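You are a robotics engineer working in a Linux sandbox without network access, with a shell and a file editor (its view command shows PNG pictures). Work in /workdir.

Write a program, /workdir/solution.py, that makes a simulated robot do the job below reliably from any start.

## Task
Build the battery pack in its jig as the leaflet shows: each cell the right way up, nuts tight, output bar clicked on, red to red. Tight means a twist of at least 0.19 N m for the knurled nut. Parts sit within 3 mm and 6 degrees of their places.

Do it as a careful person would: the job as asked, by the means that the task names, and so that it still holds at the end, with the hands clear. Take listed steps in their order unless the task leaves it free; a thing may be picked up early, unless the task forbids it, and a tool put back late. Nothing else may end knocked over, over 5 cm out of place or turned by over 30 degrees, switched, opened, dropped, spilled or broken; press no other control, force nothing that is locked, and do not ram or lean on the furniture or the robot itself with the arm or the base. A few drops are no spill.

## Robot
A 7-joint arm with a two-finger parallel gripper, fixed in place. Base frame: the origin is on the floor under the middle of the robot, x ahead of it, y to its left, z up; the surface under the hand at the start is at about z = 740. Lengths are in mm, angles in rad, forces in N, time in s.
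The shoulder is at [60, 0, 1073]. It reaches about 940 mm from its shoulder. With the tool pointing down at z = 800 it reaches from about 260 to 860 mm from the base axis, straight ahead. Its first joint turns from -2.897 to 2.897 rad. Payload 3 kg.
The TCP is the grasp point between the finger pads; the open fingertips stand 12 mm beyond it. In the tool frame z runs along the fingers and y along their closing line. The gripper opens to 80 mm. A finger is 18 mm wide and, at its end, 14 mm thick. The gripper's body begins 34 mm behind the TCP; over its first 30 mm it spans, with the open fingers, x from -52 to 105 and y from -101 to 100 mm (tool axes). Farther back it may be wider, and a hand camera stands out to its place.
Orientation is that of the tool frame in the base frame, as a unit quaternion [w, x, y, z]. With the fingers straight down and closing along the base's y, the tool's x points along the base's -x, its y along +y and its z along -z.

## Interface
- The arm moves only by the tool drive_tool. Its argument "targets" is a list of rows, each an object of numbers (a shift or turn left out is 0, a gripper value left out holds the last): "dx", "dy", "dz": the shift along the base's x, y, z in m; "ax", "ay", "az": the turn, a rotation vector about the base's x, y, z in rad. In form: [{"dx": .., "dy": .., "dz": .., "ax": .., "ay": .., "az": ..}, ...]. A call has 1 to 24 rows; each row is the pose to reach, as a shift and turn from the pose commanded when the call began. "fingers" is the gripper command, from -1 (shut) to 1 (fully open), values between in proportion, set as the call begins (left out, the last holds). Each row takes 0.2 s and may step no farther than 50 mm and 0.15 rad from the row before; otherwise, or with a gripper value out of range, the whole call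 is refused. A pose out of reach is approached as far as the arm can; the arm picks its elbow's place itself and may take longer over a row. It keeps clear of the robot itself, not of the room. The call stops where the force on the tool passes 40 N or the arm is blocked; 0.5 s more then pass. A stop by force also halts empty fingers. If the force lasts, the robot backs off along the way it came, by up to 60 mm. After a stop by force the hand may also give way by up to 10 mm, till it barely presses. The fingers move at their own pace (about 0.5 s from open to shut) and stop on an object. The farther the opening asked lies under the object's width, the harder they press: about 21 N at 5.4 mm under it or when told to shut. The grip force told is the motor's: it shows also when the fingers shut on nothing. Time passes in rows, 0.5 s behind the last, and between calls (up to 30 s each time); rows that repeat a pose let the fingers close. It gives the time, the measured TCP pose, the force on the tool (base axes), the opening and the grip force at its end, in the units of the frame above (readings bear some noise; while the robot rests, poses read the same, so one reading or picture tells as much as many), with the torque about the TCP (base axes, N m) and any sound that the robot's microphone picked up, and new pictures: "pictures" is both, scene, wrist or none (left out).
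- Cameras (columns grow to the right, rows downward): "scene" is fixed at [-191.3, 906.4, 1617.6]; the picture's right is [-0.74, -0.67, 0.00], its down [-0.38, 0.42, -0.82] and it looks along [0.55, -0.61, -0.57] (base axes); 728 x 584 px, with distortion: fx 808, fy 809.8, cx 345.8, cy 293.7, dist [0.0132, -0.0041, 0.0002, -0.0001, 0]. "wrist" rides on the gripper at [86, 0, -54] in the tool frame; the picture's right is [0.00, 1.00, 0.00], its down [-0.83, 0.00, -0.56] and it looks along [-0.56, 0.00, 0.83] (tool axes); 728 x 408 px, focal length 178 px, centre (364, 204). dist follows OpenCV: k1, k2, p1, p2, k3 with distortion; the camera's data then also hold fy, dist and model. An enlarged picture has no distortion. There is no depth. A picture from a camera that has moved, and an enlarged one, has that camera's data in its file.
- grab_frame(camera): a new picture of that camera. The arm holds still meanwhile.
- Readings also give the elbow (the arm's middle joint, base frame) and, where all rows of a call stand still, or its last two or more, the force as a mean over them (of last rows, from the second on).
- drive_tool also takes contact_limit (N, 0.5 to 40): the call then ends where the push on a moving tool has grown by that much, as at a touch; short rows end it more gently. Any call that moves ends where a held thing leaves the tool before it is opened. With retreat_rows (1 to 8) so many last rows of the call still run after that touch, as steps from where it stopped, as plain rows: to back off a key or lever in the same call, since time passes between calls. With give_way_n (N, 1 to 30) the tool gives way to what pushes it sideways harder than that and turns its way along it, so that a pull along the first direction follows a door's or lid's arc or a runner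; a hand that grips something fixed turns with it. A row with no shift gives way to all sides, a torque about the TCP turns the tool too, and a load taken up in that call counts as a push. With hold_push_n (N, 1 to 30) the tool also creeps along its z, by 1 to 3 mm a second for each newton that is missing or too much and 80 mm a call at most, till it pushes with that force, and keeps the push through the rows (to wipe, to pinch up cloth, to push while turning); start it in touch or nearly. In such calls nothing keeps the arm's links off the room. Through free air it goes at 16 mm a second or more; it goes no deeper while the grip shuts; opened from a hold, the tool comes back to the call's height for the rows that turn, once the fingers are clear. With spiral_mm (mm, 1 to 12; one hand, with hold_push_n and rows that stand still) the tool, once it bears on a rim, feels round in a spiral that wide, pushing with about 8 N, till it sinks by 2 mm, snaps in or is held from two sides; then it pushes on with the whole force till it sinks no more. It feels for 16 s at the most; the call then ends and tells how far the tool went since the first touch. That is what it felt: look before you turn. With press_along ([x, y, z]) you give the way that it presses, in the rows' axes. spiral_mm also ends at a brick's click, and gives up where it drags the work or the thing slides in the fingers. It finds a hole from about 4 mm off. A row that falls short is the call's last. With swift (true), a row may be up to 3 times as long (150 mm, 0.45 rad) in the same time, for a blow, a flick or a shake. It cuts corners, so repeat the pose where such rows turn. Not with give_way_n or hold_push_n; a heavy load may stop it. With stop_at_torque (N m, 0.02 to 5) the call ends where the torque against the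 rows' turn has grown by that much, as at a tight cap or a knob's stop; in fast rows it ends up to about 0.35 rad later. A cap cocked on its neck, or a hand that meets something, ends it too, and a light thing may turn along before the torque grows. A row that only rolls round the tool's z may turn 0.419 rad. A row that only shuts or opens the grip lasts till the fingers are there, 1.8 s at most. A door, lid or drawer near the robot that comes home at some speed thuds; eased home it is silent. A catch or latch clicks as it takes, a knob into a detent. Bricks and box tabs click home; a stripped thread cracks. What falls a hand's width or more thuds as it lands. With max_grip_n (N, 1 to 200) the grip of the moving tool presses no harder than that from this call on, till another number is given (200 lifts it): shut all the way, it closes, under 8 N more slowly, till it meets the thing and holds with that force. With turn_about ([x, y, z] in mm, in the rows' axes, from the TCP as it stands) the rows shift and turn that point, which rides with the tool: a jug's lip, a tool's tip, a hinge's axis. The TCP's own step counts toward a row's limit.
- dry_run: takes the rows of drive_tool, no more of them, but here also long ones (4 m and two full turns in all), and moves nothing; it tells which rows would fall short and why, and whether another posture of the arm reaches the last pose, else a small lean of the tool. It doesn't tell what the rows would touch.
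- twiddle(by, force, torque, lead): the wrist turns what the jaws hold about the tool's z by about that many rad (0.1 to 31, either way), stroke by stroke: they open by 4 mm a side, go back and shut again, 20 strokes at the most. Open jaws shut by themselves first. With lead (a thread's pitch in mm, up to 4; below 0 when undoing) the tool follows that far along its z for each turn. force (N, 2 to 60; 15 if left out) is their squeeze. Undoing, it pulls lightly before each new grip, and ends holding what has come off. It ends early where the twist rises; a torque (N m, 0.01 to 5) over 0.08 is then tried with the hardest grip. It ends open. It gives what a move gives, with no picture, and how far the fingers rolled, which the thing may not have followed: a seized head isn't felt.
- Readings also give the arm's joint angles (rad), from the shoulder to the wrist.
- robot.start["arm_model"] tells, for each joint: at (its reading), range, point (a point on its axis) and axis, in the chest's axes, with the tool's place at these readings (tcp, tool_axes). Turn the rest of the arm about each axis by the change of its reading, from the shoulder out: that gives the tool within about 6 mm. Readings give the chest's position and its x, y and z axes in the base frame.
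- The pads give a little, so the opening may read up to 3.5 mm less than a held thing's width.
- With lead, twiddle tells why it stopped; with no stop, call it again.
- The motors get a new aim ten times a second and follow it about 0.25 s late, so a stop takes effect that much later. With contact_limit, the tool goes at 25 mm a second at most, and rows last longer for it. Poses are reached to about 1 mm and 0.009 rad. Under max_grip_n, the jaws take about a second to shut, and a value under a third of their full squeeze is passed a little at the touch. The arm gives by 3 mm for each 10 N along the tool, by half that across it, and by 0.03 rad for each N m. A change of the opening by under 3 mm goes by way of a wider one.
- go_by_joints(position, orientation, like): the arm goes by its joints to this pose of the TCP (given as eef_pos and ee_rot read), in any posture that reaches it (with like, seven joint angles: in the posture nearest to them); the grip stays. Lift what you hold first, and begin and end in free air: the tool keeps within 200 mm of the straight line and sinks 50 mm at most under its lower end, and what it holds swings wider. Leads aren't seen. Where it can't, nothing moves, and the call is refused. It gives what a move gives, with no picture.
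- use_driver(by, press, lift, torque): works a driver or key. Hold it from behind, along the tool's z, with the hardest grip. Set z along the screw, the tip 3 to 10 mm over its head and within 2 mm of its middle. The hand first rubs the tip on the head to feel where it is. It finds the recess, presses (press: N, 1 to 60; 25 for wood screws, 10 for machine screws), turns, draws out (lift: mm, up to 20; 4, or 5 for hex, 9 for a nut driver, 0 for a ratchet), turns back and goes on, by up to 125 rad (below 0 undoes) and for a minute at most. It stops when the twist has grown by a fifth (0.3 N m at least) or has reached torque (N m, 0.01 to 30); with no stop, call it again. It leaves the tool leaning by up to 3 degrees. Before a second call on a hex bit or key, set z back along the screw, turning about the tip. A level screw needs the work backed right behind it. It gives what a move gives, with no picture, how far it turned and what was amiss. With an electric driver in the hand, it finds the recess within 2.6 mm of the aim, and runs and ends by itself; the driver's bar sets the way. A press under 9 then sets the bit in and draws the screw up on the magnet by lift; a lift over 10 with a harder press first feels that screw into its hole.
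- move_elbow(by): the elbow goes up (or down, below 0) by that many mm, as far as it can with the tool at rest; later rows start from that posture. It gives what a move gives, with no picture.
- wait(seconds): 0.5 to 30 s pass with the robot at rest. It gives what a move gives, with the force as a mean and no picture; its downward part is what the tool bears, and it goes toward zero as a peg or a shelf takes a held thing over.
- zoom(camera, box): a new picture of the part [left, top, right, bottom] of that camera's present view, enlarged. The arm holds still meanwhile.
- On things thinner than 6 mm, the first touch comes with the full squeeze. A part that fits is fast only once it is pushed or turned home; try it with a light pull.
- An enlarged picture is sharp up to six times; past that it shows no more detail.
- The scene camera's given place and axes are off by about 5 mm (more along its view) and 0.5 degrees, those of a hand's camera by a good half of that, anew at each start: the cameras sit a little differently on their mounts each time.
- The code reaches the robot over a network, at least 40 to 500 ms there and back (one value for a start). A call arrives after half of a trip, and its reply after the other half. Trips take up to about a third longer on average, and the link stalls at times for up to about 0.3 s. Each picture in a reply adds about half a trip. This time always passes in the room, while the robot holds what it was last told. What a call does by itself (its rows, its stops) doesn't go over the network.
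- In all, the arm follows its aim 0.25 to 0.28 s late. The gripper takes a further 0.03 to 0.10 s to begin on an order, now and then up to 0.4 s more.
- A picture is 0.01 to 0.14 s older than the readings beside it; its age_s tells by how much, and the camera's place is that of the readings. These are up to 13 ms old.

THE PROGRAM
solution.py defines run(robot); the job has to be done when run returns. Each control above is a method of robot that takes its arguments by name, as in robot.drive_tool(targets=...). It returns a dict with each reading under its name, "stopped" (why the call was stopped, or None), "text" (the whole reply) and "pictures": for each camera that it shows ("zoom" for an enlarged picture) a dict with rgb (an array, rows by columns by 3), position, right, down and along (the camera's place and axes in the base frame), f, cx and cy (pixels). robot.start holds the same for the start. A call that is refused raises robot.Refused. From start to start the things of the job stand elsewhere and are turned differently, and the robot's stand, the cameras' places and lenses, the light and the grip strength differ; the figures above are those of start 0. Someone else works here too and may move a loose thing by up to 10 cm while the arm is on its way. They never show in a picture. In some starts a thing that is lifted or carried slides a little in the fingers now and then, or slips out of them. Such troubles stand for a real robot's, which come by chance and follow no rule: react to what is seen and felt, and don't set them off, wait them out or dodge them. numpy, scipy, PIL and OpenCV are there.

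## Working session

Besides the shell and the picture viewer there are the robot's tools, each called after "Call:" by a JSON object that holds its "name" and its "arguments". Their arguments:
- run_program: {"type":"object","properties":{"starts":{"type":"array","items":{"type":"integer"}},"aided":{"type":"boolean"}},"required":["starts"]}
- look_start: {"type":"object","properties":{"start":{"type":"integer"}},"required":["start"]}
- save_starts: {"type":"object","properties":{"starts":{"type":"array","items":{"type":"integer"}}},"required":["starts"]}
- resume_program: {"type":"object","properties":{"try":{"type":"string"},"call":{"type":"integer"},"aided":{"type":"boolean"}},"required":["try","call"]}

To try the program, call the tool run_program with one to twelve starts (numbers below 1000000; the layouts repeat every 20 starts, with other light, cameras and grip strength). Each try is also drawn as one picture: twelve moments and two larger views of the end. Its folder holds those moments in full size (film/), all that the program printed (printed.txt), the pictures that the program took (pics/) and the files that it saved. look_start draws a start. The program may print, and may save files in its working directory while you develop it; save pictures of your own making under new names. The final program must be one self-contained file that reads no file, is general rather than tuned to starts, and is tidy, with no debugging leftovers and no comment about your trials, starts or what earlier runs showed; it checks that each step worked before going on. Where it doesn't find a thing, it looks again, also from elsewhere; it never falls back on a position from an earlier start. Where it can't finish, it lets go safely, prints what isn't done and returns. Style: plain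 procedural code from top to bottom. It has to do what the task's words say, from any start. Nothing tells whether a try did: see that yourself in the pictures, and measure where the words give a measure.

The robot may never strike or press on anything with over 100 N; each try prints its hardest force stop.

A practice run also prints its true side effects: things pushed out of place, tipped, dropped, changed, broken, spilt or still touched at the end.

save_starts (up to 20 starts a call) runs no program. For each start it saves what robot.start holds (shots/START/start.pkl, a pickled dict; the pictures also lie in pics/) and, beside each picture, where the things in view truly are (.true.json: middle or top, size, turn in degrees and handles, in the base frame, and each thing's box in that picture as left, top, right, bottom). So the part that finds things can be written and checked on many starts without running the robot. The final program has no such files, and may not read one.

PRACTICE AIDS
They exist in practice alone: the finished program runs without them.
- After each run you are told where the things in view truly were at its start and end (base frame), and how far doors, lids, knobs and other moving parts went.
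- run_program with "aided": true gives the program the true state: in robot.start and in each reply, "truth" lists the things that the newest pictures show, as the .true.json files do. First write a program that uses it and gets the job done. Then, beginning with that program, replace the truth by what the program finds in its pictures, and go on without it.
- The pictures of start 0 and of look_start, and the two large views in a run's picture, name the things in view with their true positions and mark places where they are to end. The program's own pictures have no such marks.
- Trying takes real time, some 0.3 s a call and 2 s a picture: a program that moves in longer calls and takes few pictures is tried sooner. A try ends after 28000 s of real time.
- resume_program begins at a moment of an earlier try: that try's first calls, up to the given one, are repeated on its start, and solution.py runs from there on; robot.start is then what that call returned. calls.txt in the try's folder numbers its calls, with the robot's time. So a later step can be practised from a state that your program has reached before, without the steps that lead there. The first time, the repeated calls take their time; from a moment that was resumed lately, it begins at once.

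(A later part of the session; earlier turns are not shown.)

```bash
cd /workdir; cat dev/src/e_look.py dev/src/f_plan.py
```

```text
# ---------------------------------------------------------------- looking

def snap(rig, box):
    picture = rig.robot.zoom(camera="wrist", box=[int(side) for side in box])["pictures"]["zoom"]
    if rig.gain is None:
        rig.gain = np.float32(PALETTE["table"][0] / np.median(picture["rgb"].reshape(-1, 3), axis=0))
    view = make_view(picture, camera_pose(picture) @ rig.mount, rig.gain)
    view["hand"] = (rig.tool, [block(rectangle(*half[:2], *middle[:2]), middle[2] - half[2], middle[2] + half[2])
                               for middle, half in hand_boxes(rig.gap)[:7]])
    return view


def snap_at(rig, kind, pose, margin):
    """An enlarged picture that holds the thing and a margin round it."""
    lens = {"pose": rig.tool @ rig.lens, "f": rig.focal, "centre": np.array([364, 204])}
    corners = mapped(pose, SHAPES[kind]["corners"])
    spots = pixels(lens, corners)
    room = margin * rig.focal / np.linalg.norm(corners.mean(0) - lens["pose"][:3, 3])
    half = lens["centre"] * np.clip(((np.ptp(spots, axis=0) / 2 + room) / lens["centre"]).max(), 0.18, 1)
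    middle = np.clip((spots.min(0) + spots.max(0)) / 2, half, 2 * lens["centre"] - half)
    return snap(rig, np.r_[middle - half, middle + half].round())


def besides(rig, thing):
    return [other for other in rig.things if other is not thing]


def refit(rig, views, thing, pose, leeway, **options):
    """Fits a thing to the views from a first pose, leaving out what fingers and neighbours hide."""
    near = [(other["pose"], [solid for solid in SHAPES[other["kind"]]["solids"] if solid["opaque"]])
            for other in besides(rig, thing) if apart(other["pose"], pose) < 170]
    for view in views:
        view["neighbours"] = near
    return fit(views, thing["kind"], pose, leeway, **options)


def levelled(kind, pose, axis=UP):
    pivot = mapped(pose, SHAPES[kind]["anchor"])
    return frame(pivot) @ swing(pose[:3, 2], axis) @ frame(-pivot) @ pose


def end_for_end(kind):
    """The half turn that swaps the ends of the output bar, or top and foot of another thing."""
    return spin(180) if kind == "output bar" else frame((0, 0, SHAPES[kind]["height"])) @ spin(180, (1, 0, 0))


def ends_swapped(views, kind, pose):
    """Whether the red end of a cell or of the output bar is not the one that the pose says."""
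    if kind not in RED_ENDS:
        return False
    ends = placed(np.array([pose, pose @ end_for_end(kind)]), RED_ENDS[kind][:, :3])
    heights = ends[..., 2].mean(1)
    here, there = np.where(heights < heights.max() - 45, 0.25, share_of(views, "red", ends))
    return there > here


def variants(kind, pose):
    """Poses that are easily taken for this one in pictures from afar."""
    if SHAPES[kind]["span"] > 45:
        return [pose @ frame((x, 0, 0)) for x in (0, 27, -27)]
    level, pivot = levelled(kind, pose), mapped(pose, SHAPES[kind]["anchor"])
    tilts = [ring(0, 0, count=1), ring(0.35, 0, count=6), ring(0.7, 0, count=8)]
    tilts = np.vstack(tilts + [ring(np.pi / 2, 0, count=30)] * (kind == "nut"))[:, :3]
    bases = [level] + [pose] * int(pose[2, 2] < 0.4 and kind != "nut")
    turned = [other for base in bases for other in nudged(base, pivot, np.c_[0 * tilts, tilts])]
    return [pose] + [level @ end_for_end(kind)] * (kind == "nut") + turned


def best_fit(rig, views, thing, pose):
    """The best fit from a pose and its variants; one that is all but upright or flat is taken to be so."""
    kind, leeway = thing["kind"], [6, 6, 6, 0.3, 0.3, 0.3]
    best = refit(rig, views, thing, pose, leeway)
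    for start in variants(kind, pose):
        if best[0] < 0.86:
            start = climb(views, kind, start, [4, 4, 4, 0.02, 0.02, 0.05])[1]
            best = max(best, refit(rig, views, thing, start, leeway), key=first)
    for axis in (UP, unit(best[1][:3, 2] * (1, 1, 0))):
        if angle(best[1][:3, 2], axis) < 14:
            level = refit(rig, views, thing, levelled(kind, best[1], axis), [2, 2, 2, 0.002, 0.002, 0.1])
            best = level if level[0] > best[0] - 0.03 else best
    return best


def pin_down(rig, views, thing):
    """Finds a loose thing's full pose near where it is thought to be; tells whether it is there."""
    kind = thing["kind"]
    agreement, pose = best_fit(rig, views, thing, thing["pose"])
    if ends_swapped(views, kind, pose):
        agreement, pose = best_fit(rig, views, thing, pose @ end_for_end(kind))
    thing["pose"] = pose
    return agreement > 0.55 and likeness(views, kind, pose[None])[0] > 0.3 and plausible(rig, thing, 0.3)


def circle_jig(rig, jig):
    """Close pictures of the jig from all round."""
    views, ahead = [], bearing(jig["pose"][:3, 3])
    for heading, lean, distance in ((0, -25, 200), (-90, 0, 165), (0, 22, 185), (90, 0, 165), (180, -22, 180)):
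        travel(rig, within_reach(hand_pose(jig["pose"][:3, 3], ahead + heading, lean) @ frame((0, 0, -distance))))
        views.append(snap_at(rig, "jig", jig["pose"], 5))
    return views


def calibrate(rig, jig, views):
    """Works out from views of the jig both its pose and how the camera sits on the hand."""
    leeway = np.array([10, 10, 10, 0.002, 0.002, 0.1, 3, 3, 3, 0.006, 0.006, 0.006])
    drift = np.zeros(12)
    for rough in (True, False, False):
        pivot, equations = jig["pose"][:3, 3], []
        for view in views:
            pose = climb([view], "jig", jig["pose"], [4, 4, 2, 0, 0, 0.03])[1] if rough else jig["pose"]
            agreement, pose = refit(rig, [view], jig, pose, [4, 4, 4, 0.01, 0.01, 0.05])
            rows, offsets, found, *_ = edge_equations(view, "jig", pose, 0.5, pivot)
            shift = np.r_[mapped(pose @ inverse(jig["pose"]), pivot) - pivot, turn_between(jig["pose"], pose)]
            pull, axes = rows[:, :3], view["pose"][:3, :3]
            lever = rows[:, 3:] + np.cross(pivot - view["pose"][:3, 3], pull)
            if agreement > 0.6:
                equations.append(np.c_[rows, -pull @ axes, -lever @ axes, offsets + rows @ shift][found])
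        if len(equations) < 5:
            raise Setback("the jig was not seen well enough")
        equations = np.vstack(equations)
        step = robust_step(equations[:, :12], equations[:, 12], 0.7, np.diag(leeway ** -2), drift)
        drift, correction = drift + step, frame(step[6:9], step[9:])
        jig["pose"], rig.mount = nudged(jig["pose"], pivot, step[None, :6])[0], rig.mount @ correction
        for view in views:
            view["pose"] = view["pose"] @ correction
    rig.table = jig["pose"][2, 3]


def overview(rig, attempt):
    """Pictures of the whole table, taken from somewhat other places at each attempt."""
    aside, views = (0, 9, -9)[attempt % 3], []
    for distance, degrees in ((500, -24), (640, -25), (640, 8), (640, 40), (500, 38), (480, 7)):
        pose = hand_pose(polar(distance, degrees + aside, 1080), degrees + aside, -12)
        if views:
            move(rig, pose)
        else:
            unwind(rig, pose)
            set_fingers(rig, 80)
        views.append(snap(rig, (121, 0, 607, 272)))
    return views


def map_table(rig, views):
    """Notes the outline of the table top, where it is not bare, and where the wooden board lies."""
    grid = np.moveaxis(np.mgrid[100:1200:5, -800:900:5, 0:1], 0, -1) + (0, 0, rig.table)
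    bare = cv2.medianBlur(np.uint8(share_of(views, "table", grid) > 0.5), 3)
    labels = cv2.connectedComponents(cv2.morphologyEx(bare, cv2.MORPH_OPEN, np.ones((9, 9))))[1]
    if not labels.any():
        raise Setback("the table is not to be seen")
    rig.area = ConvexHull(grid[labels == np.bincount(labels[labels > 0]).argmax()][:, 0, :2]).equations
    rig.covered = grid[bare == 0][:, 0]
    wood = cv2.medianBlur(np.uint8(share_of(views, "wood", grid + 6 * UP) > 0.4), 5)
    rig.board = grid[wood > 0][:, 0] + 6 * UP


def find_leaflet(rig, views):
    """Finds the leaflet behind the jig by its white margin against the table."""
    patches = [("white", line((7, -205, 12), (7, 205, 12), 16)), ("table", line((-14, -205, 0), (-14, 205, 0), 16)),
               ("white", np.vstack([line((5, y, 9), (50, y, 88), 6) for y in (-200, 200)])),
               ("table", np.vstack([line((5, y, 0), (60, y, 0), 6) for y in (-228, 228)]))]
    x, y, heading = np.mgrid[100:450:12, -250:251:20, -0.5:0.51:0.06].reshape(3, -1)
    origin = rig.jig["pose"][:3, 3]
    poses = nudged(frame(origin), origin, np.c_[x, y, np.zeros((len(x), 3)), heading])
    scores = np.prod([share_of(views, colour, placed(poses, patch[:, :3])) for colour, patch in patches], axis=0)
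    leaflet = {"kind": "leaflet", "fixed": False}
    fits = [refit(rig, views, leaflet, pose, [10, 15, 0.1, 1e-3, 1e-3, 0.05], search=16)
            for pose in poses[np.argsort(-scores)[:5]]]
    agreement, leaflet["pose"] = max(fits, key=first)
    if agreement > 0.45:
        rig.things.append(leaflet)


def lying(kind, degrees, height, axis=None):
    """The thing tipped over by so many degrees, its lowest point at that height."""
    corners = SHAPES[kind]["corners"]
    length, width, _ = np.ptp(corners, axis=0)
    pose = spin(degrees, np.eye(3)[int(length < width + 1)] if axis is None else axis)
    return raised(pose, height - mapped(pose, corners)[:, 2].min())


def middle_of(thing):
    return mapped(thing["pose"], SHAPES[thing["kind"]]["middle"])


def cloud_of(things):
    clouds = [mapped(thing["pose"], SHAPES[thing["kind"]]["cloud"]) for thing in things]
    return np.vstack([np.zeros((0, 3)), *clouds])


def plausible(rig, thing, overlap=0.0):
    """Whether a thing can be there: not a picture on the leaflet, and not within another thing.

    It may sit partly in the rack or the pack, and with the share `overlap` in a loose thing.
    """
    middle = middle_of(thing)
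    body = 0.7 * cloud_of([thing]) + 0.3 * middle
    for other in besides(rig, thing):
        back = inverse(other["pose"])
        x, y, _ = mapped(back, middle)
        if other["kind"] == "leaflet" and x > 0 and abs(y) < 225:
            return False
        points = np.insert(mapped(back, body), 3, 1, axis=1)
        inside = [(points @ solid["planes"].T).max(1) < 0 for solid in SHAPES[other["kind"]]["solids"]]
        if np.any(inside, axis=0).mean() > (0.3 if other["fixed"] or other["kind"] == "rack" else overlap):
            return False
    return body[:, 2].min() > rig.table - 5


def candidates(rig, views, kind, rests, wobble):
    """Things of a kind that the views may show resting in the given ways, each with its merit."""
    hints = [hint for degrees, height in rests
             for hint in hunt(views, kind, lying(kind, degrees, rig.table + height), rig.area, 10)]
    spread, finds = SHAPES[kind]["span"] / 25 + 1.5, []
    for _, pose in sorted(hints, key=first, reverse=True):
        thing = {"kind": kind, "pose": pose, "fixed": False}
        if len(finds) < 6 + len(rests) and plausible(rig, thing):
            score, pose = climb(views, kind, pose, [spread, spread, 4, wobble, wobble, 0.1])
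            leeway = [2 * spread, 2 * spread, 3, 0.01 + wobble, 0.01 + wobble, 0.05]
            agreement, thing["pose"] = refit(rig, views, thing, pose, leeway, search=2 * spread)
            doubt = angle(thing["pose"][:3, 2], UP) / 700 + sum(apart(pose, spot) < 25 for spot in rig.doubted) / 10
            finds.append((min(agreement, score + 0.25) + score / 2 - doubt, thing))
    return finds


def survey(rig, views):
    """Finds all that is not yet in the jig: first as it usually stands, then as it may have fallen."""
    map_table(rig, views)
    find_leaflet(rig, views)
    finds = {kind: [] for kind, *_ in INVENTORY}
    for level, (kind, count, usual, tips) in product(range(3), INVENTORY):
        missing = count - sum(thing["kind"] == kind for thing in rig.things)
        rests = [(0, usual)], product(tips, (1, 14)), product(tips, range(28, 110, 15))
        finds[kind] += candidates(rig, views, kind, list(rests[level]), 0.12 * (level > 0)) if missing > 0 else []
        for merit, thing in sorted(finds[kind], key=first, reverse=True):
            if missing > 0 and merit > (1.05, 0.97, 0.78)[level] and plausible(rig, thing):
                rig.things.append(thing)
                missing -= 1


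def two_views(rig, thing):
    """Close pictures of a thing from its left and its right."""
    middle, views = middle_of(thing), []
    distance = np.clip(radius(middle) + 30, 400, 810)
    for side in sorted((-1, 1), key=lambda side: side * (bearing(middle) - bearing(rig.tool[:3, 3]))):
        ahead = bearing(middle) + side * np.degrees(45 / distance)
        lean = np.clip((distance - 740) / 4.5, 0, 16)
        pose = hand_pose(polar(distance, ahead, rig.table + 250), ahead, lean)
        travel(rig, within_reach(pose @ spin(side * 25)))
        views.append(snap_at(rig, thing["kind"], thing["pose"], 60))
    return views


def inspect(rig, thing):
    """Makes sure of a thing's pose; gives the views that show it."""
    views = two_views(rig, thing)
    if not pin_down(rig, views, thing):
        rig.doubted.append(thing["pose"])
        raise Setback(f"the {thing['kind']} is not where it was seen")
    return views

# ---------------------------------------------------------------- choosing where the hand goes

ALL_ROUND, ACROSS, ALONG = range(0, 360, 15), (0, 180), (90, 270)
CELL_GRIPS = [(21, frame((0, 0, 58)), ALL_ROUND, (7.2, 10), 0), (21, frame((0, 0, 12)), ACROSS, (7.2, 10), 15),
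              (70, frame((0, 0, 35), (np.pi / 2, 0, 0)), ACROSS, (6, 10), 30)]
BAR_GRIPS = [(11.8, frame((0, 0, 16)), ALL_ROUND, (6, 8), 0), (64, frame((0, 0, 3)), ACROSS, (3, 9.5), 8)]

# Ways to hold each part: the width, the spot between the pads, the headings, how far the TCP may
# stay behind that spot, and how much the grip is disliked.
GRIPS = {
    "plus cell": CELL_GRIPS, "minus cell": CELL_GRIPS, "red bus bar": BAR_GRIPS, "black bus bar": BAR_GRIPS,
    "blue bus bar": BAR_GRIPS + [(64, frame((x, 0, 3)), ACROSS, (3,), 8) for x in (16, -16)],
    "upper holder": [(72, frame((x, 0, 9)), ACROSS, (9,), abs(x) / 20) for x in (0, 20, -20, 40, -40)]
    + [(34, frame((x, 0, 7)), ACROSS, (9,), abs(x) / 2 - 32) for x in (72, -72, 86, -86)]
    + [(56, frame((0, 0, 17)), ALONG, (8.8,), 3)],
    "lid": [(72, frame((x, 0, 2.5)), ACROSS, (7.5, 10.2), abs(x) / 20) for x in (0, 20, -20, 40, -40)]
    + [(34, frame((x, 0, 2.5)), ACROSS, (7.5, 10.2), abs(x) / 2 - 31) for x in (72, -72, 86, -86)],
    "nut": [(24.8, frame((0, 0, 9.5)), ALL_ROUND, (5.5, 8.5), 0)],
    "output bar": [(26, frame((x, 0, 12)), ACROSS, (7,), abs(x) / 8) for x in (0, 25, -25)]
    + [(17, frame((0, 0, 31.5)), ALONG, (2, 4.5), 8)]}
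LEANS = np.array([0, 10, -10, 20, -20, 30, -30, 37, -37, 45, -45])
AMPLE = 7


def clearance(pose, opening, cloud):
    """How near the hand comes to the points on its way straight down to the pose."""
    corners = mapped(pose, hand_corners(opening))
    cloud = cloud[((cloud > corners.min(0) - AMPLE) & (cloud < corners.max(0) + AMPLE)).all(1)]
    local, up, room = mapped(inverse(pose), cloud), pose[2, :3], AMPLE
    for middle, half in hand_boxes(opening):
        for rise in (0, 7, 15, 25, 40, 60, 85):
            room = (abs(local - rise * up - middle) - half).max(1).min(initial=room)
    return room


def arm_is_clear(rig, hand, opening, cloud):
    """Whether the hand stays off the table, and the wrist well above it and the points."""
    wrist = wrist_of(hand)
    below = cloud[np.linalg.norm(cloud[:, :2] - wrist[:2], axis=1) < 110]
    return (mapped(hand, hand_corners(opening))[:, 2].min() > rig.table + 0.2
            and wrist[2] > below[:, 2].max(initial=rig.table) + 75)


def best_option(rig, options, close, around):
    """Of options (dislike, hand pose, opening, ...), the best that reaches and is clear, or None.

    The hand must miss the table and the points `close`, and keep as far as it can from those `around`.
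    """
    best, top = None, -np.inf
    for option in sorted(options, key=first):
        dislike, hand, opening = option[:3]
        if AMPLE - dislike <= top:
            break
        if (reachable(hand) and arm_is_clear(rig, hand, opening, around) and reachable(aloft(rig, hand))
                and clearance(hand, opening, close) > 0.2):
            room = clearance(hand, opening, around)
            if room > 1.2 and room - dislike > top:
                best, top = option, room - dislike
    return best


def awkwardness(hand):
    lean, roll = angle(hand[:3, 2], -UP), abs(90 - angle(hand[:3, 1], UP))
    return 0.04 * lean + 0.08 * roll + abs(twist(hand) - 45) / 200


def squared(thing):
    """The pose of a round thing, spun so that its y axis is level and, if it stands, across the arm."""
    pose = thing["pose"].copy()
    if SHAPES[thing["kind"]]["repeat"] == 0:
        axis = pose[:3, 2]
        toward = axis if abs(axis[2]) < 0.995 else pose[:3, 3] - SHOULDER
        ahead = unit(np.cross(np.cross(UP, toward), axis))
        pose[:3, :2] = np.c_[ahead, np.cross(axis, ahead)]
    return pose


def plan_grasp(rig, thing, goals=(), ignored=()):
    """Gives the hand's pose in the thing's frame, the opening to come with and the width to hold; or None."""
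    thing["pose"], options = squared(thing), []
    for width, spot, headings, distances, dislike in GRIPS[thing["kind"]]:
        for heading, distance in product(headings, distances):
            over = thing["pose"] @ spot @ hand_pose((0, 0, 0), heading)
            plumb = np.degrees(np.arctan2(over[2, 0], -over[2, 2]))
            for pitch in [0, *(plumb + LEANS)]:
                grasp = spot @ hand_pose((0, 0, 0), heading, pitch) @ frame((0, 0, -distance))
                hand = thing["pose"] @ grasp
                failures = sum(apart(hand, tried) < 9 and abs(hand[:3, 1] @ tried[:3, 1]) > 0.9 for tried in rig.failed)
                if angle(hand[:3, 2], -UP) < 52 and failures < 2:
                    regrip = len(goals) == 1 and not reachable(goals[0] @ grasp)
                    cost = (dislike + 0.25 * angle(grasp[:3, 2], -UP) + awkwardness(hand)
                            + 4 * failures + 5 * regrip + (distance - distances[0]) / 2)
                    options += [(cost, hand, min(80, width + 12), width), (cost + 2, hand, min(80, width + 7), width)]
    others = [other for other in besides(rig, thing) if other["kind"] not in ignored or other["fixed"]]
    best = best_option(rig, options, np.vstack([cloud_of([thing]), rig.board]), cloud_of(others))
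    return best and (inverse(thing["pose"]) @ best[1], best[2], best[3])


def plan_place(rig, goals, steepest):
    """Of the poses that the held thing may take, the most upright one that suits the hand, or None."""
    hands, opening = goals @ inverse(rig.held["grip"]), min(80, rig.held["width"] + 7)
    options = [(0.3 * angle(goal[:3, 2], UP) + awkwardness(hand), hand, opening, goal)
               for hand, goal in zip(hands, goals) if angle(hand[:3, 2], -UP) < steepest]
    best = best_option(rig, options, rig.board, cloud_of(rig.things))
    return best[3] if best else None


def free_spots(rig):
    """Spots on the bare table, well clear of everything and within easy reach, the best first."""
    spots = np.array([polar(distance, degrees, rig.table)
                      for distance in range(400, 700, 25) for degrees in range(-45, 52, 3)])
    taken = cKDTree(np.vstack([cloud_of(rig.things), rig.covered])[:, :2])
    room = taken.query(spots[:, :2])[0] - SHAPES[rig.held["kind"]]["span"]
    return spots[np.argsort(np.linalg.norm(spots - rig.tool[:3, 3], axis=1) / 30 - np.minimum(room, 50))]


def plan_put_down(rig):
    """A pose for the held thing just over the bare table, where it is easy to take anew.

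    It is upright if the grip allows, or else lies with its top away from the robot.
    """
    kind, spots = rig.held["kind"], free_spots(rig)
    closing = unit(rig.held["grip"][1, :3] * (1, 1, 0))
    tips = (0, 90, -90) if "cell" in kind else range(-120, 121, 15)
    for height, steepest in ((3, 31), (20, 31), (3, 121)):
        goals = [frame(spot) @ spin(heading) @ lying(kind, tip, height, closing)
                 for spot in spots[:24:4] for heading in range(0, 360, 30) for tip in tips if abs(tip) < steepest]
        goals = [goal for goal in goals
                 if goal[2, 2] > 0.8 or angle(unit(goal[:2, 2]), unit(goal[:2, 3] - SHOULDER[:2])) < 20]
        if SHAPES[kind]["repeat"] == 360:
            goals = [goal for goal in goals if reachable(goal @ inverse(rig.held["grip"]) @ spin(180))]
        goal = plan_place(rig, np.reshape(goals, (-1, 4, 4)), 52)
        if goal is not None:
            return goal
    goal = spin(bearing(spots[0]) - bearing(rig.tool[:3, 3])) @ rig.tool @ rig.held["grip"]
    goal[:2, 3] = spots[0, :2]
    return raised(goal, rig.table + 5 - mapped(goal, SHAPES[kind]["corners"])[:, 2].min())


def plan_nudge(rig, thing):
    """Gives a pose where the shut fingers are about to bear on the thing, and a shift into the open; or None."""
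    cloud, middle, around = cloud_of([thing]), middle_of(thing), cloud_of(besides(rig, thing))
    cloud = cloud[np.argsort(-cloud[:, 2])]
    tops, options = cloud[np.unique(np.round(cloud[:, :2] / 8), axis=0, return_index=True)[1]], []
    for point, (lean, heading) in product(tops, [(0, 0), (0, 90), (15, 0), (28, 180), (37, 180)]):
        hand = hand_pose(point, bearing(point), lean) @ spin(heading)
        tips = mapped(hand, hand_corners(0)[:16])
        hand[:3, 3] += point + 3 * UP - tips[tips[:, 2] < tips[:, 2].min() + 0.5].mean(0)
        options.append((np.linalg.norm(point - middle) / 8 + awkwardness(hand), hand, 0))
    best, taken = best_option(rig, options, cloud, around), cKDTree(np.vstack([around, rig.board]))
    shifts = ring(50, 0, count=12)[:, :3]
    costs = [abs(radius(middle + shift) - 550) / 8 + 50 * (not within(rig.area, (middle + 2 * shift)[None])[0])
             + sum(20 * np.mean(taken.query(cloud + share * shift)[0] < 12) for share in (0.3, 1)) for shift in shifts]
    return best and (best[1], shifts[np.argmin(costs)])
```

```bash
cd /workdir; cat dev/src/g_act.py dev/src/h_run.py
```

```text
# ---------------------------------------------------------------- handling the parts

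def look_in_hand(rig):
    """Measures how the held thing sits in the fingers now; tells whether it could."""
    thing, axes = rig.held, rig.tool[:3, :3]
    pose = rig.tool @ thing["grip"]
    view = snap_at(rig, thing["kind"], pose, 10)
    leeway = np.array([1.5, 0.7, 0.8, 0.015, 0.03, 0.03])
    agreement, found = refit(rig, [view], thing, pose, leeway, axes=axes)
    for spread in (2, 5, 9):
        if agreement < 0.8:
            other = climb([view], thing["kind"], pose, spread * np.array([1, 0.05, 1, 0.002, 0.03, 0.015]), axes)
            for _ in range(2):
                other = refit(rig, [view], thing, other[1], leeway * (3, 1, 5, 1, 4, 3), axes=axes)
            if other[0] > agreement + 0.03:
                agreement, found = other
    if agreement > 0.45:
        thing["grip"] = inverse(rig.tool) @ found
    return agreement > 0.45


def pick(rig, thing, views, plan):
    """Takes a thing as planned, after a last look at it, and lifts it a little."""
    kind = thing["kind"]
    if not plan:
        raise Setback(f"the hand cannot get at the {kind}")
    grasp, opening, width = plan
    rig.failed.append(thing["pose"] @ grasp)
    hover = raised(thing["pose"] @ grasp, 40)
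    travel(rig, hover)
    settle(rig, hover, 1.5)
    view, leeway = snap_at(rig, kind, thing["pose"], 15), [1, 1, 1, 0.02, 0.02, 0.02]
    agreement, pose = refit(rig, [view], thing, thing["pose"], leeway)
    if agreement < 0.5 or apart(pose, thing["pose"]) > 3:
        raise Setback(f"the {kind} is no longer where it was")
    thing["pose"] = refit(rig, [*views, view], thing, thing["pose"], leeway)[1]
    target = thing["pose"] @ grasp
    set_fingers(rig, opening)
    settle(rig, raised(target, 40), 1.5)
    if feel(rig, raised(target, 2), 5, pace=5)["stopped"]:
        raise Setback(f"something is in the way at the {kind}")
    settle(rig, target, 0.8)
    set_fingers(rig, 0)
    miss = (inverse(rig.tool) @ target)[:3, 3] * (1, 0, 1)
    thing.update(grip=frame(miss) @ inverse(grasp), width=width)
    rig.held, rig.things = thing, besides(rig, thing)
    check_hold(rig)
    if feel(rig, raised(rig.tool, 25), 20, pace=5)["stopped"]:
        release(rig)
        raise Setback(f"the {kind} is stuck")
    rig.failed.pop()


def release(rig):
    """Opens the fingers where they are and draws them up."""
    thing, rig.held = rig.held, None
    thing["pose"] = rig.tool @ thing["grip"]
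    rig.things.append(thing)
    set_fingers(rig, thing["width"] + 7)
    feel(rig, raised(rig.tool, 25), 10, pace=5)


def put_down(rig):
    """Sets the held thing on the bare table, and upright if the grip allows."""
    move(rig, within_reach(aloft(rig, rig.tool)))
    look_in_hand(rig)
    goal = plan_put_down(rig)
    travel(rig, aloft(rig, goal @ inverse(rig.held["grip"])))
    look_in_hand(rig)
    target = goal @ inverse(rig.held["grip"])
    move(rig, raised(target, 25))
    feel(rig, raised(target, -9), 4, pace=3)
    release(rig)


def height_over(rig, goal):
    return (rig.tool @ rig.held["grip"])[2, 3] - goal[2, 3]


def clicked_home(rig, reply):
    """Whether the held part has snapped on: by the sound, or else by a light pull."""
    return "snap" in reply["text"] or bool(feel(rig, raised(rig.tool, 4), 4, pace=1)["stopped"])


def insert(rig, goal, depth, push, slack):
    """Lowers the held thing onto its seat, which begins `depth` above the goal, and lets it go."""
    kind = rig.held["kind"]
    for attempt in range(4):
        travel(rig, aloft(rig, goal @ inverse(rig.held["grip"])))
        if not look_in_hand(rig) or angle(rig.held["grip"][:3, 2], -UP) > 40:
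            raise Setback(f"the {kind} does not sit well in the fingers")
        target, force = goal @ inverse(rig.held["grip"]), push + 2 * attempt
        settle(rig, aloft(rig, target), 1.5)
        reply = feel(rig, raised(target, depth + 4), 5, pace=5)
        if not reply["stopped"]:
            settle(rig, raised(target, depth + 3), 0.5)
            reply = feel(rig, raised(target, -6), force)
        if slack < height_over(rig, goal) < depth + 2:
            reply = drive(rig, [rig.tool] * 4, hold_push_n=force + 2, spiral_mm=3, press_along=[0, 0, -1])
            check_hold(rig)
        if height_over(rig, goal) < slack and (kind != "output bar" or clicked_home(rig, reply)):
            release(rig)
            return
        feel(rig, raised(rig.tool, depth + 5), 15, pace=4)
    raise Setback(f"the {kind} does not go onto its seat")


def look_back(rig, thing):
    """Measures where a thing just let go of has come to rest; tells whether it was seen."""
    move(rig, aloft(rig, rig.tool))
    set_fingers(rig, 80)
    view = snap_at(rig, thing["kind"], thing["pose"], 25)
    agreement, pose = refit(rig, [view], thing, thing["pose"], [0.5, 0.5, 2, 0.02, 0.02, 0.02])
    if agreement > 0.55:
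        thing["pose"] = pose
    return agreement > 0.55 and not ends_swapped([view], thing["kind"], pose)


def seated(thing, goals, slack):
    corners = SHAPES[thing["kind"]]["corners"]
    errors = mapped(thing["pose"], corners) - placed(goals, corners)
    level = abs(errors[..., 2]).max(1) < slack + 0.5
    centred = np.linalg.norm(errors[..., :2], axis=2).max(1) < 3 + 1.5 * (len(goals) > 2)
    return (level & centred).any()


def loose(rig, *kinds):
    """The things of these kinds that are not yet in their places, those near the robot first."""
    things = [thing for thing in rig.things if thing["kind"] in kinds and not thing["fixed"]]
    return sorted(things, key=lambda thing: radius(middle_of(thing)))


def clear_way(rig, thing):
    """Moves aside a loose part that keeps the hand from getting at the thing; tells whether there was one."""
    plan = plan_grasp(rig, thing, ignored=GRIPS)
    if plan:
        hand, others = thing["pose"] @ plan[0], [other for other in loose(rig, *GRIPS) if other is not thing]
        other = min(others, key=lambda other: clearance(hand, plan[1], cloud_of([other])))
        pick(rig, other, inspect(rig, other), plan_grasp(rig, other))
        put_down(rig)
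    return bool(plan)


def nudge(rig, thing):
    """Slides a thing that the fingers cannot get round a little way into the open."""
    plan = plan_nudge(rig, thing)
    if plan:
        hand, shift = plan
        set_fingers(rig, 0)
        travel(rig, raised(hand, 25))
        if feel(rig, raised(hand, -10), 3, pace=3)["stopped"]:
            drive(rig, [raised(rig.tool, -2.5)] * 2)
            feel(rig, frame(shift) @ rig.tool, 15, pace=4)
        feel(rig, raised(rig.tool, 25), 15, pace=5)


def recover(rig, attempt, kind, seat):
    """Frees the hand and looks anew: at the seat, onto which a lost part may have fallen, and at the table."""
    if rig.held:
        put_down(rig)
    rig.things = [thing for thing in rig.things if thing["fixed"]]
    guess = {"kind": kind, "pose": seat, "fixed": False}
    if pin_down(rig, two_views(rig, guess), guess):
        rig.things.append(guess)
    survey(rig, overview(rig, attempt))


def install(rig, kind, seat, depth, push, slack):
    """Brings a part of that kind to its seat, given in the jig's frame; gives the part."""
    goals = rig.jig["pose"] @ [frame(seat) @ spin(turn) for turn in range(0, 360, SHAPES[kind]["repeat"] or 15)]
    rig.failed, rig.doubted, lost = [], [], False
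    for attempt in range(16):
        try:
            if lost:
                recover(rig, attempt, kind, goals[0])
            lost = False
            if not loose(rig, kind):
                raise Setback(f"no {kind} is to be seen")
            thing = min(loose(rig, kind), key=lambda thing: min(apart(thing["pose"], goals[0]), 90))
            views = inspect(rig, thing)
            if not seated(thing, goals, slack) or kind == "output bar":
                plan = plan_grasp(rig, thing, goals)
                if not plan and clear_way(rig, thing):
                    continue
                if not plan:
                    nudge(rig, thing)
                pick(rig, thing, views, plan)
                goal = plan_place(rig, goals, 33)
                if goal is None:
                    put_down(rig)
                    continue
                insert(rig, goal, depth, push, slack)
                if not look_back(rig, thing) or not seated(thing, goals, slack):
                    continue
            thing["fixed"] = True
            return thing
        except Setback as setback:
            print(f"Trying again: {setback}.")
            lost = True
    raise Setback(f"the {kind} could not be put in")


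def measure_nut(rig, nut):
    """Finds how high the nut sits on its stud; gives the room between it and the lid."""
    view = snap_at(rig, "nut", nut["pose"], 12)
    fits = [refit(rig, [view], nut, raised(nut["pose"], rise), [0.3, 0.3, 3, 0.01, 0.01, 0.01]) for rise in (0, -3, 3)]
    agreement, pose = max(fits, key=first)
    if agreement < 0.5:
        raise Setback("the nut is not seen on its stud")
    nut["pose"] = raised(nut["pose"], pose[2, 3] - nut["pose"][2, 3])
    return nut["pose"][2, 3] - rig.table - LID_TOP


def twiddle(rig, nut, turn, squeeze):
    """Turns the nut between the open fingers down by at most `turn` rad; tells whether it came tight."""
    top = mapped(nut["pose"], [0, 0, 15])
    settle(rig, hand_pose(top, attitude(rig.tool)[6]), 0.6)
    reply = note(rig, rig.robot.twiddle(by=float(min(turn, 31)), force=squeeze, torque=TIGHT + 0.11, lead=1))
    nut["pose"] = raised(nut["pose"], rig.tool[2, 3] - top[2])
    reason = reply["stopped"] or ""
    figures = re.findall(r"([\d.]+) N m", reason)
    return "torque asked" in reason or bool(figures) and float(figures[-1]) >= TIGHT + 0.02


def screw(rig, nut, tighten):
    """Runs the nut down its stud until it is just clear of the lid, or on until it is tight."""
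    top = mapped(nut["pose"], [0, 0, 15])
    hand, tight = hand_pose(top, bearing(top) + 45), False
    travel(rig, raised(hand, 25))
    set_fingers(rig, 37)
    settle(rig, raised(hand, 25), 1.0)
    if feel(rig, hand, 5, pace=4)["stopped"]:
        raise Setback("something is in the way at the nut")
    for _ in range(12):
        room = measure_nut(rig, nut)
        if room < 1.2 and (tight or not tighten):
            feel(rig, raised(rig.tool, 25), 10, pace=5)
            unwind(rig, raised(hand, 160))
            return
        tight = twiddle(rig, nut, (room - 0.5) * 2 * np.pi, 15) if room > 1.2 else twiddle(rig, nut, 10, 60)
    raise Setback("the nut does not come tight")


def fasten(rig, stud, tighten):
    """Puts a nut on the stud unless one is on it, and screws it down."""
    seat = (stud, 0, LID_TOP + 3)
    for attempt in range(3):
        nut = rig.nuts.get(stud) or install(rig, "nut", seat, depth=11, push=8, slack=5.5)
        nut["pose"] = rig.jig["pose"] @ frame((stud, 0, nut["pose"][2, 3] - rig.table))
        try:
            screw(rig, nut, tighten)
            rig.nuts[stud] = nut
            return
        except Setback as setback:
            print(f"Trying again: {setback}.")
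            nut["fixed"], rig.nuts[stud] = False, None
            recover(rig, attempt, "nut", nut["pose"])
    raise Setback("a nut could not be screwed on")

# ---------------------------------------------------------------- the job

def find_jig(rig):
    """Finds the jig, sets the camera right by it, and then finds all the rest."""
    for attempt in range(3):
        try:
            views = overview(rig, attempt)
            map_table(rig, views)
            hints = hunt(views, "jig", frame((0, 0, rig.table)), rig.area, 3)
            score, pose = max((climb(views, "jig", pose, [6, 6, 0, 0, 0, 0.1]) for _, pose in hints),
                              key=first, default=(0, None))
            if score < 0.55:
                raise Setback("the jig is not to be seen")
            rig.jig = {"kind": "jig", "pose": pose, "fixed": True}
            rig.things = [rig.jig]
            calibrate(rig, rig.jig, views + circle_jig(rig, rig.jig))
            survey(rig, views)
            return
        except Setback as setback:
            print(f"Trying again: {setback}.")
    raise Setback("the jig was not found")


def build(rig, steps):
    """Does the leaflet's steps, taking each off the list once it is checked."""
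    find_jig(rig)
    for kind, holes in (("plus cell", HOLES[0:2] + HOLES[4:6]), ("minus cell", HOLES[2:4] + HOLES[6:8])):
        for x, y in holes:
            install(rig, kind, (x, y, 10), depth=17, push=10, slack=2)
        steps.pop(0)
    install(rig, "upper holder", (0, 0, 66), depth=40, push=10, slack=2)
    steps.pop(0)
    for colour, x in zip(("black", "blue", "red"), PINS):
        install(rig, f"{colour} bus bar", (x, 0, 80), depth=5, push=6, slack=1.5)
    steps.pop(0)
    install(rig, "lid", (0, 0, LID_TOP - 5), depth=21, push=10, slack=2)
    steps.pop(0)
    for stud, tighten in zip(STUDS * 2, (False, True, True, True)):
        fasten(rig, stud, tighten)
    steps.pop(0)
    install(rig, "output bar", (0, 0, 92), depth=16, push=14, slack=1.5)
    steps.pop(0)


def clear_hand(rig):
    """Puts down what is held and lifts the hand away from the work."""
    for _ in range(3):
        try:
            if rig.held:
                put_down(rig)
            move(rig, within_reach(aloft(rig, rig.tool)), within_reach(aloft(rig, rig.tool, 260)))
            return
        except (Setback, rig.robot.Refused) as setback:
            print(f"The hand is not clear yet: {setback}.")


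def run(robot):
    rig = SimpleNamespace(robot=robot, table=740.0, mount=np.eye(4), gain=None,
                          things=[], held=None, nuts={}, failed=[], doubted=[])
    note(rig, robot.start)
    picture = robot.start["pictures"]["wrist"]
    rig.lens, rig.focal = inverse(rig.tool) @ camera_pose(picture), picture["f"]
    steps = ["the plus-up cells", "the minus-up cells", "the upper holder", "the bus bars", "the lid",
             "the nuts", "the output bar"]
    try:
        build(rig, steps)
        print("The battery pack is built.")
    except (Setback, robot.Refused) as setback:
        print(f"Stopped: {setback}. Not done: {', '.join(steps)}.")
    clear_hand(rig)
```

```bash
cd /workdir; cat dev/t_survey.py dev/t_fall.py dev/make.sh dev/debug.py dev/x_drop.py; diff dev/src_022/f_plan.py dev/src/f_plan.py | head -150
```

```text
import sys,time; sys.path.insert(0,'/workdir/dev')
from sv import *
import rv
LOG={}
_c=rv.candidates
def candidates(rig,views,kind,rests,wobble):
    F=_c(rig,views,kind,rests,wobble)
    for m,t in F: t['m']=m; t['w']=0 if not wobble else 1+(rests[0][1]>20); LOG.setdefault(kind,[]).append(t)
    return F
rv.candidates=candidates
def test(name,V,T):
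    t0=time.time(); LOG.clear()
    rig=SimpleNamespace(things=[],table=740.,doubted=[]); map_table(rig,V); sc,p=max((climb(V,'jig',p,[6,6,0,0,0,.1]) for _,p in hunt(V,'jig',frame((0,0,740)),rig.area,3)),key=first); rig.jig=dict(kind='jig',pose=p,fixed=True); rig.things=[rig.jig]; name+=f' jig {sc:.2f}'
    survey(rig,V); out=[f'NO {k}' for k in('rack','leaflet') if not any(t['kind']==k for t in rig.things)]
    dist=lambda x:min(np.linalg.norm(middle_of(x)-t['centre']) for t in T if kind_of(t)==x['kind'])
    P=[x for x in rig.things if x['kind'] not in('jig','rack','leaflet')]
    out+=[f"FALSE {x['kind']} {middle_of(x).round()} {x['m']:.2f}" for x in P if dist(x)>12]
    out+=[f"pass{x['w']}:{x['kind']} d{dist(x):.0f} tilt {angle(x['pose'][:3,2],UP):.0f} {x['m']:.2f}" for x in P if dist(x)<=12 and x['w']]
    out+=[f"MISS {kind_of(t)} {t['centre']} tilt {t['tilt']}" for t in T if kind_of(t) not in ('jig','rack','leaflet','board') and min([np.linalg.norm(middle_of(x)-t['centre']) for x in P if x['kind']==kind_of(t)]+[99])>12]
    worst=sorted((round(float(x['m']),2),x['kind']) for x in P)[:2]
    wf=sorted(((round(float(x['m']),2),k) for k,F in LOG.items() if k!='rack' for x in F if dist(x)>15 and plausible(rig,x)),reverse=True)[:2]
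    print(name,f'{time.time()-t0:.0f}s board {len(rig.board)}',*out,'| worst',worst,'| false',wf,flush=True)
    return rig
if __name__=='__main__':
  for a in sys.argv[1:]:
    test(a,*(survey_views(a) if 'start' in a else layout_views(int(a))))
from t_plan import *
CASES=[('plus cell',90),('minus cell',90),('red bus bar',106),('blue bus bar',132),('nut',90),('nut',180),('output bar',90)]
for kind,tip in CASES[int(sys.argv[1])::2]:
  for hd,r in ((0,500),(90,500),(180,700),(250,450)):
    R=rig_for(5); R.doubted=[]; seat=next(s for k,s in JOBS if k==kind)
    at=polar(r,-38,740); R.things=[x for x in R.things if apart(x['pose'],frame(at))>130 or x['fixed']]; R.board=R.board[np.linalg.norm(R.board[:,:2]-at[:2],axis=1)>120]
    th=dict(kind=kind,pose=frame(at)@spin(hd)@lying(kind,tip,0),fixed=False); R.things.append(th); out=[]
    for _ in range(5):
        txt,th,again=step(R,kind,seat,th); out.append(re.sub(r' at \[.*?\]| c7|^\S+ +','',txt))
        if not again: break
    print(kind,tip,hd,r,' > '.join(out),flush=True)
#!/bin/bash
cd /workdir
for f in dev/src/*.py; do cat $f; echo; done | cat -s | python3 -c "
import sys,re
s=sys.stdin.read().rstrip()+'\n'
s=re.sub(r'\n\n(def |class |# -----)',r'\n\n\n\1',s)
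s=re.sub(r'(# -----[^\n]*)\n\n\n',r'\1\n\n',s)
s=re.sub(r'(\n    [^\n]*)\n\n([A-Z_]+ = |# [A-Z])',r'\1\n\n\n\2',s)
sys.stdout.write(s)" > solution.py
[ "$1" = final ] || cat dev/debug.py $1 >> solution.py
python3 -m py_compile solution.py && wc -l solution.py

# ================================================================ debug wrapper
import time as _time, pickle as _pickle, traceback as _tb
np.set_printoptions(precision=2, suppress=True, linewidth=200)
_D = SimpleNamespace(fits=[], n=0, truth=[], t0=_time.time(), calls=0, log=open('log.txt', 'w'), clock=0, rig=None, spent={})
def _log(*a):
    print(f'[{_D.calls} {_D.clock:.0f}s]', *a, file=_D.log, flush=True)
_SKIP = ('chest', 'elbow', 'clock', 'eef_pos', 'ee_rot', 'wrist_force', 'ft_torque', 'finger_gap', 'grasp_force', 'joint', 'mean force', 'truth')
class _Robot:
    def __init__(self, robot):
        self._r = robot; self.start = robot.start; self.Refused = robot.Refused
    def __getattr__(self, name):
        def call(**kw):
            t = _time.time(); r = getattr(self._r, name)(**kw); _D.spent[name] = _D.spent.get(name, 0) + _time.time() - t; _D.calls += 1; _D.clock = r.get('clock', _D.clock)
            if r.get('truth'): _D.truth = r['truth']
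            extra = '|'.join(l for l in r['text'].split('\n') if l and not l.startswith(_SKIP))
            if name == 'zoom':
                _D.n += 1; r['pictures']['zoom']['n'] = _D.calls
            else:
                o = {k: v for k, v in kw.items() if k not in ('targets', 'like', 'position', 'orientation')}
                _log('    .', name[:5], len(kw.get('targets', [])), o, r.get('eef_pos'), 'F', r.get('wrist_force'), 'gap', r.get('finger_gap'), extra[:260])
            return r
        return call
_make_view = make_view
def make_view(picture, pose, gain):
    v = _make_view(picture, pose, gain); v['n'] = picture['n']; v['gain'] = gain; return v
_NAME = {'pack lid': 'lid', 'knurled nut': 'nut', 'cell stand': 'rack', 'pack board': 'board', 'cell holder': 'jig', 'lithium cell': 'cell'}
def _err(kind, pose):
    c = mapped(pose, SHAPES[kind]['middle'])
    T = [t for t in _D.truth if kind.endswith(_NAME.get(t['name'], t['name']))]
    if not T: return ''
    t = min(T, key=lambda t: np.linalg.norm(c - t['centre']))
    return f"err {(c - t['centre']).round(1)} true tilt {t.get('tilt')} yaw {t.get('yaw')}"
def _show(kind, pose):
    return f"{pose[:3, 3].round(1)} tilt {angle(pose[:3, 2], UP):.1f} yaw {np.degrees(np.arctan2(pose[1, 0], pose[0, 0])):.1f} {_err(kind, pose)}"
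_refit = refit
def refit(rig, views, thing, pose, leeway, **o):
    import sys
    who = sys._getframe(1).f_code.co_name.replace('best_fit', 'pin_down')
    a, p = _refit(rig, views, thing, pose, leeway, **o)
    _D.fits.append(dict(who=who, kind=thing['kind'], start=pose, pose=p, agree=a, leeway=leeway, o=o, tool=rig.tool, gap=rig.gap,
                        views=[{k: v[k] for k in ('n', 'pose', 'gain', 'f', 'centre', 'hand')} for v in views],
                        things=[(t['kind'], t['pose']) for t in rig.things if t is not thing]))
    if who != 'candidates': _log('  fit', who, [v['n'] for v in views], thing['kind'], f'{a:.2f}', 'moved', (p - pose)[:3, 3].round(1), np.degrees(turn_between(pose, p)).round(1), _show(thing['kind'], p))
    return a, p
def _wrap(name, after=None):
    f = globals()[name]
    def g(rig, *a, **k):
        _log(name, *[x['kind'] if isinstance(x, dict) else x for x in a if isinstance(x, (dict, str, int, float, tuple))])
        t = _time.time()
        try: r = f(rig, *a, **k)
        except Setback as e:
            _log('!!', name, e); raise
        if after: _log(name, '->', after(rig, r, *a), f'({_time.time() - t:.1f}s)')
        return r
    globals()[name] = g
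def _hand(h): return f'{h[:3, 3].round(1)} twist {twist(h):.0f} lean {angle(h[:3, 2], -UP):.0f}'
_wrap('calibrate', lambda rig, r, jig, v: f"mount {rig.mount[:3, 3]} {turn_between(np.eye(4), rig.mount) * 1000} jig {_show('jig', jig['pose'])}")
_wrap('survey', lambda rig, r, v: '; '.join(f"{t['kind']} {_show(t['kind'], t['pose'])}" for t in rig.things if not t['fixed']))
_wrap('plan_grasp', lambda rig, r, t, *g: r and f"at {r[0][:3, 3]} pitch {angle(r[0][:3, 2], -UP):.0f} open {r[1]} {_hand(t['pose'] @ r[0])}")
_wrap('plan_place', lambda rig, r, g, s: None if r is None else _hand(r @ inverse(rig.held['grip'])))
_wrap('look_in_hand', lambda rig, r: (r, rig.held['grip'][:3, 3], round(angle(rig.held['grip'][:3, 2], -UP))))
_wrap('plan_put_down', lambda rig, r: _show(rig.held['kind'], r))
_wrap('look_back', lambda rig, r, t: r)
_wrap('twiddle', lambda rig, r, *a: r)
_wrap('pin_down', lambda rig, r, v, t: (r, _show(t['kind'], t['pose'])))
_wrap('measure_nut', lambda rig, r, n: f'{r:.2f}')
for _n in ('install', 'put_down', 'recover', 'insert', 'pick', 'screw', 'fasten', 'unwind', 'clear_hand', 'clear_way', 'nudge'): _wrap(_n)
_height_over = height_over
def height_over(rig, goal):
    h = _height_over(rig, goal); _log('  height', f'{h:.2f}', 'off', ((rig.tool @ rig.held['grip']) - goal)[:2, 3]); return h
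_settle = settle
def settle(rig, pose, tol):
    c = _D.calls; _settle(rig, pose, tol); _log('  settled', _D.calls - c, (rig.tool - pose)[:3, 3].round(1), (1000 * turn_between(pose, rig.tool)).round())
_seated = seated
def seated(thing, goals, slack):
    r = _seated(thing, goals, slack); _log('  seated', r, (thing['pose'] - goals[0])[:3, 3].round(1)); return r
_run = run
def run(robot):
    try: _run(_Robot(robot))
    except Exception: print(_tb.format_exc()[-900:])
    finally:
        _pickle.dump(_D.fits, open('fits.pkl', 'wb'))
        print(f'calls {_D.calls} pictures {_D.n} clock {_D.clock:.0f} real {_time.time() - _D.t0:.0f} cpu {_time.process_time():.0f}', {k: round(v) for k, v in _D.spent.items()})
_wrap('plan_nudge', lambda rig, r, t: r and (_hand(r[0]), r[1]))

_X = SimpleNamespace(rng=None, due=None, armed=False)
_drive0 = drive
def drive(rig, poses, **o):
    if rig.held and _X.due is not None and 'fingers' not in o and 'hold_push_n' not in o:
        if _X.due < len(poses):
            k, _X.due = _X.due, None
            if k and (r := _drive0(rig, poses[:k], **o))['stopped']: return r
            _log('DROP', rig.held['kind'], rig.tool[:3, 3].round(), 'from jig', (rig.tool - rig.jig['pose'])[:3, 3].round())
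            _drive0(rig, [rig.tool] * 2, fingers=float(min(1, (rig.gap + 14) / 40 - 1)))
            _drive0(rig, [raised(rig.tool, 0)] * 3)
            r = _drive0(rig, [rig.tool] * 4, fingers=-1.0); r['stopped'] = 'dropped'; return r
        _X.due -= len(poses)
    return _drive0(rig, poses, **o)
_pick0 = pick
def pick(rig, *a):
    _pick0(rig, *a)
    if _X.armed: _X.armed, _X.due = False, int(_X.rng.integers(2, 34))
_release0 = release
def release(rig):
    _X.due = None; _release0(rig)
_install0 = install
def install(rig, kind, *a, **k):
    _X.rng = _X.rng or np.random.default_rng(int(abs(rig.jig['pose'][:2, 3].sum() * 1000)))
    _X.armed, _X.due = _X.rng.random() < (0.3 if 'cell' in kind else 0.6), None
    try: return _install0(rig, kind, *a, **k)
    except Setback as e:
        print('GAVE UP', e); clear_hand(rig)
        if kind == 'nut': return {'kind': 'nut', 'pose': np.eye(4)}
def screw(rig, nut, tighten): pass
15c15,16
<     + [(34, frame((x, 0, 7)), ACROSS, (9,), 4) for x in (72, -72)] + [(56, frame((0, 0, 17)), ALONG, (8.8,), 3)],
---
>     + [(34, frame((x, 0, 7)), ACROSS, (9,), abs(x) / 2 - 32) for x in (72, -72, 86, -86)]
>     + [(56, frame((0, 0, 17)), ALONG, (8.8,), 3)],
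17c18
<     + [(34, frame((x, 0, 2.5)), ACROSS, (7.5, 10.2), 5) for x in (72, -72)],
---
>     + [(34, frame((x, 0, 2.5)), ACROSS, (7.5, 10.2), abs(x) / 2 - 31) for x in (72, -72, 86, -86)],
35a37,44
> def arm_is_clear(rig, hand, opening, cloud):
>     """Whether the hand stays off the table, and the wrist well above it and the points."""
>     wrist = wrist_of(hand)
>     below = cloud[np.linalg.norm(cloud[:, :2] - wrist[:2], axis=1) < 110]
>     return (mapped(hand, hand_corners(opening))[:, 2].min() > rig.table + 0.2
>             and wrist[2] > below[:, 2].max(initial=rig.table) + 75)
> 
> 
46,47c55,56
<         if (mapped(hand, hand_corners(opening))[:, 2].min() > rig.table + 0.2 and reachable(hand)
<                 and reachable(aloft(rig, hand)) and clearance(hand, opening, close) > 0.2):
---
>         if (reachable(hand) and arm_is_clear(rig, hand, opening, around) and reachable(aloft(rig, hand))
>                 and clearance(hand, opening, close) > 0.2):
80,82c89,90
<                 if angle(hand[:3, 2], -UP) < 52:
<                     failures = sum(np.abs(hand - tried)[:3, :3].max() < 0.3 and apart(hand, tried) < 4
<                                    for tried in rig.failed)
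---
>                 failures = sum(apart(hand, tried) < 9 and abs(hand[:3, 1] @ tried[:3, 1]) > 0.9 for tried in rig.failed)
>                 if angle(hand[:3, 2], -UP) < 52 and failures < 2:
85c93
<                             + 3 * failures + 5 * regrip + (distance - distances[0]) / 2)
---
>                             + 4 * failures + 5 * regrip + (distance - distances[0]) / 2)
87,88c95
<     others = [other for other in rig.things if other["kind"] not in ignored or other["fixed"]]
<     others = [other for other in others if other is not thing]
---
>     others = [other for other in besides(rig, thing) if other["kind"] not in ignored or other["fixed"]]
112c119,122
<     """A pose for the held thing just over the bare table: upright, and easy to take the other way round."""
---
>     """A pose for the held thing just over the bare table, where it is easy to take anew.
> 
>     It is upright if the grip allows, or else lies with its top away from the robot.
>     """
116c126
<     for height, steepest in ((3, 31), (25, 121)):
---
>     for height, steepest in ((3, 31), (20, 31), (3, 121)):
118c128,130
<                  for spot in spots[:12:4] for heading in range(0, 360, 30) for tip in tips if abs(tip) < steepest]
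---
>                  for spot in spots[:24:4] for heading in range(0, 360, 30) for tip in tips if abs(tip) < steepest]
>         goals = [goal for goal in goals
>                  if goal[2, 2] > 0.8 or angle(unit(goal[:2, 2]), unit(goal[:2, 3] - SHOULDER[:2])) < 20]
121c133
<         goal = plan_place(rig, np.reshape(goals, (-1, 4, 4)), 76)
---
>         goal = plan_place(rig, np.reshape(goals, (-1, 4, 4)), 52)
126a139,155
> 
> 
> def plan_nudge(rig, thing):
>     """Gives a pose where the shut fingers are about to bear on the thing, and a shift into the open; or None."""
>     cloud, middle, around = cloud_of([thing]), middle_of(thing), cloud_of(besides(rig, thing))
>     cloud = cloud[np.argsort(-cloud[:, 2])]
>     tops, options = cloud[np.unique(np.round(cloud[:, :2] / 8), axis=0, return_index=True)[1]], []
>     for point, (lean, heading) in product(tops, [(0, 0), (0, 90), (15, 0), (28, 180), (37, 180)]):
>         hand = hand_pose(point, bearing(point), lean) @ spin(heading)
>         tips = mapped(hand, hand_corners(0)[:16])
>         hand[:3, 3] += point + 3 * UP - tips[tips[:, 2] < tips[:, 2].min() + 0.5].mean(0)
>         options.append((np.linalg.norm(point - middle) / 8 + awkwardness(hand), hand, 0))
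>     best, taken = best_option(rig, options, cloud, around), cKDTree(np.vstack([around, rig.board]))
>     shifts = ring(50, 0, count=12)[:, :3]
>     costs = [abs(radius(middle + shift) - 550) / 8 + 50 * (not within(rig.area, (middle + 2 * shift)[None])[0])
>              + sum(20 * np.mean(taken.query(cloud + share * shift)[0] < 12) for share in (0.3, 1)) for shift in shifts]
>     return best and (best[1], shifts[np.argmin(costs)])
```

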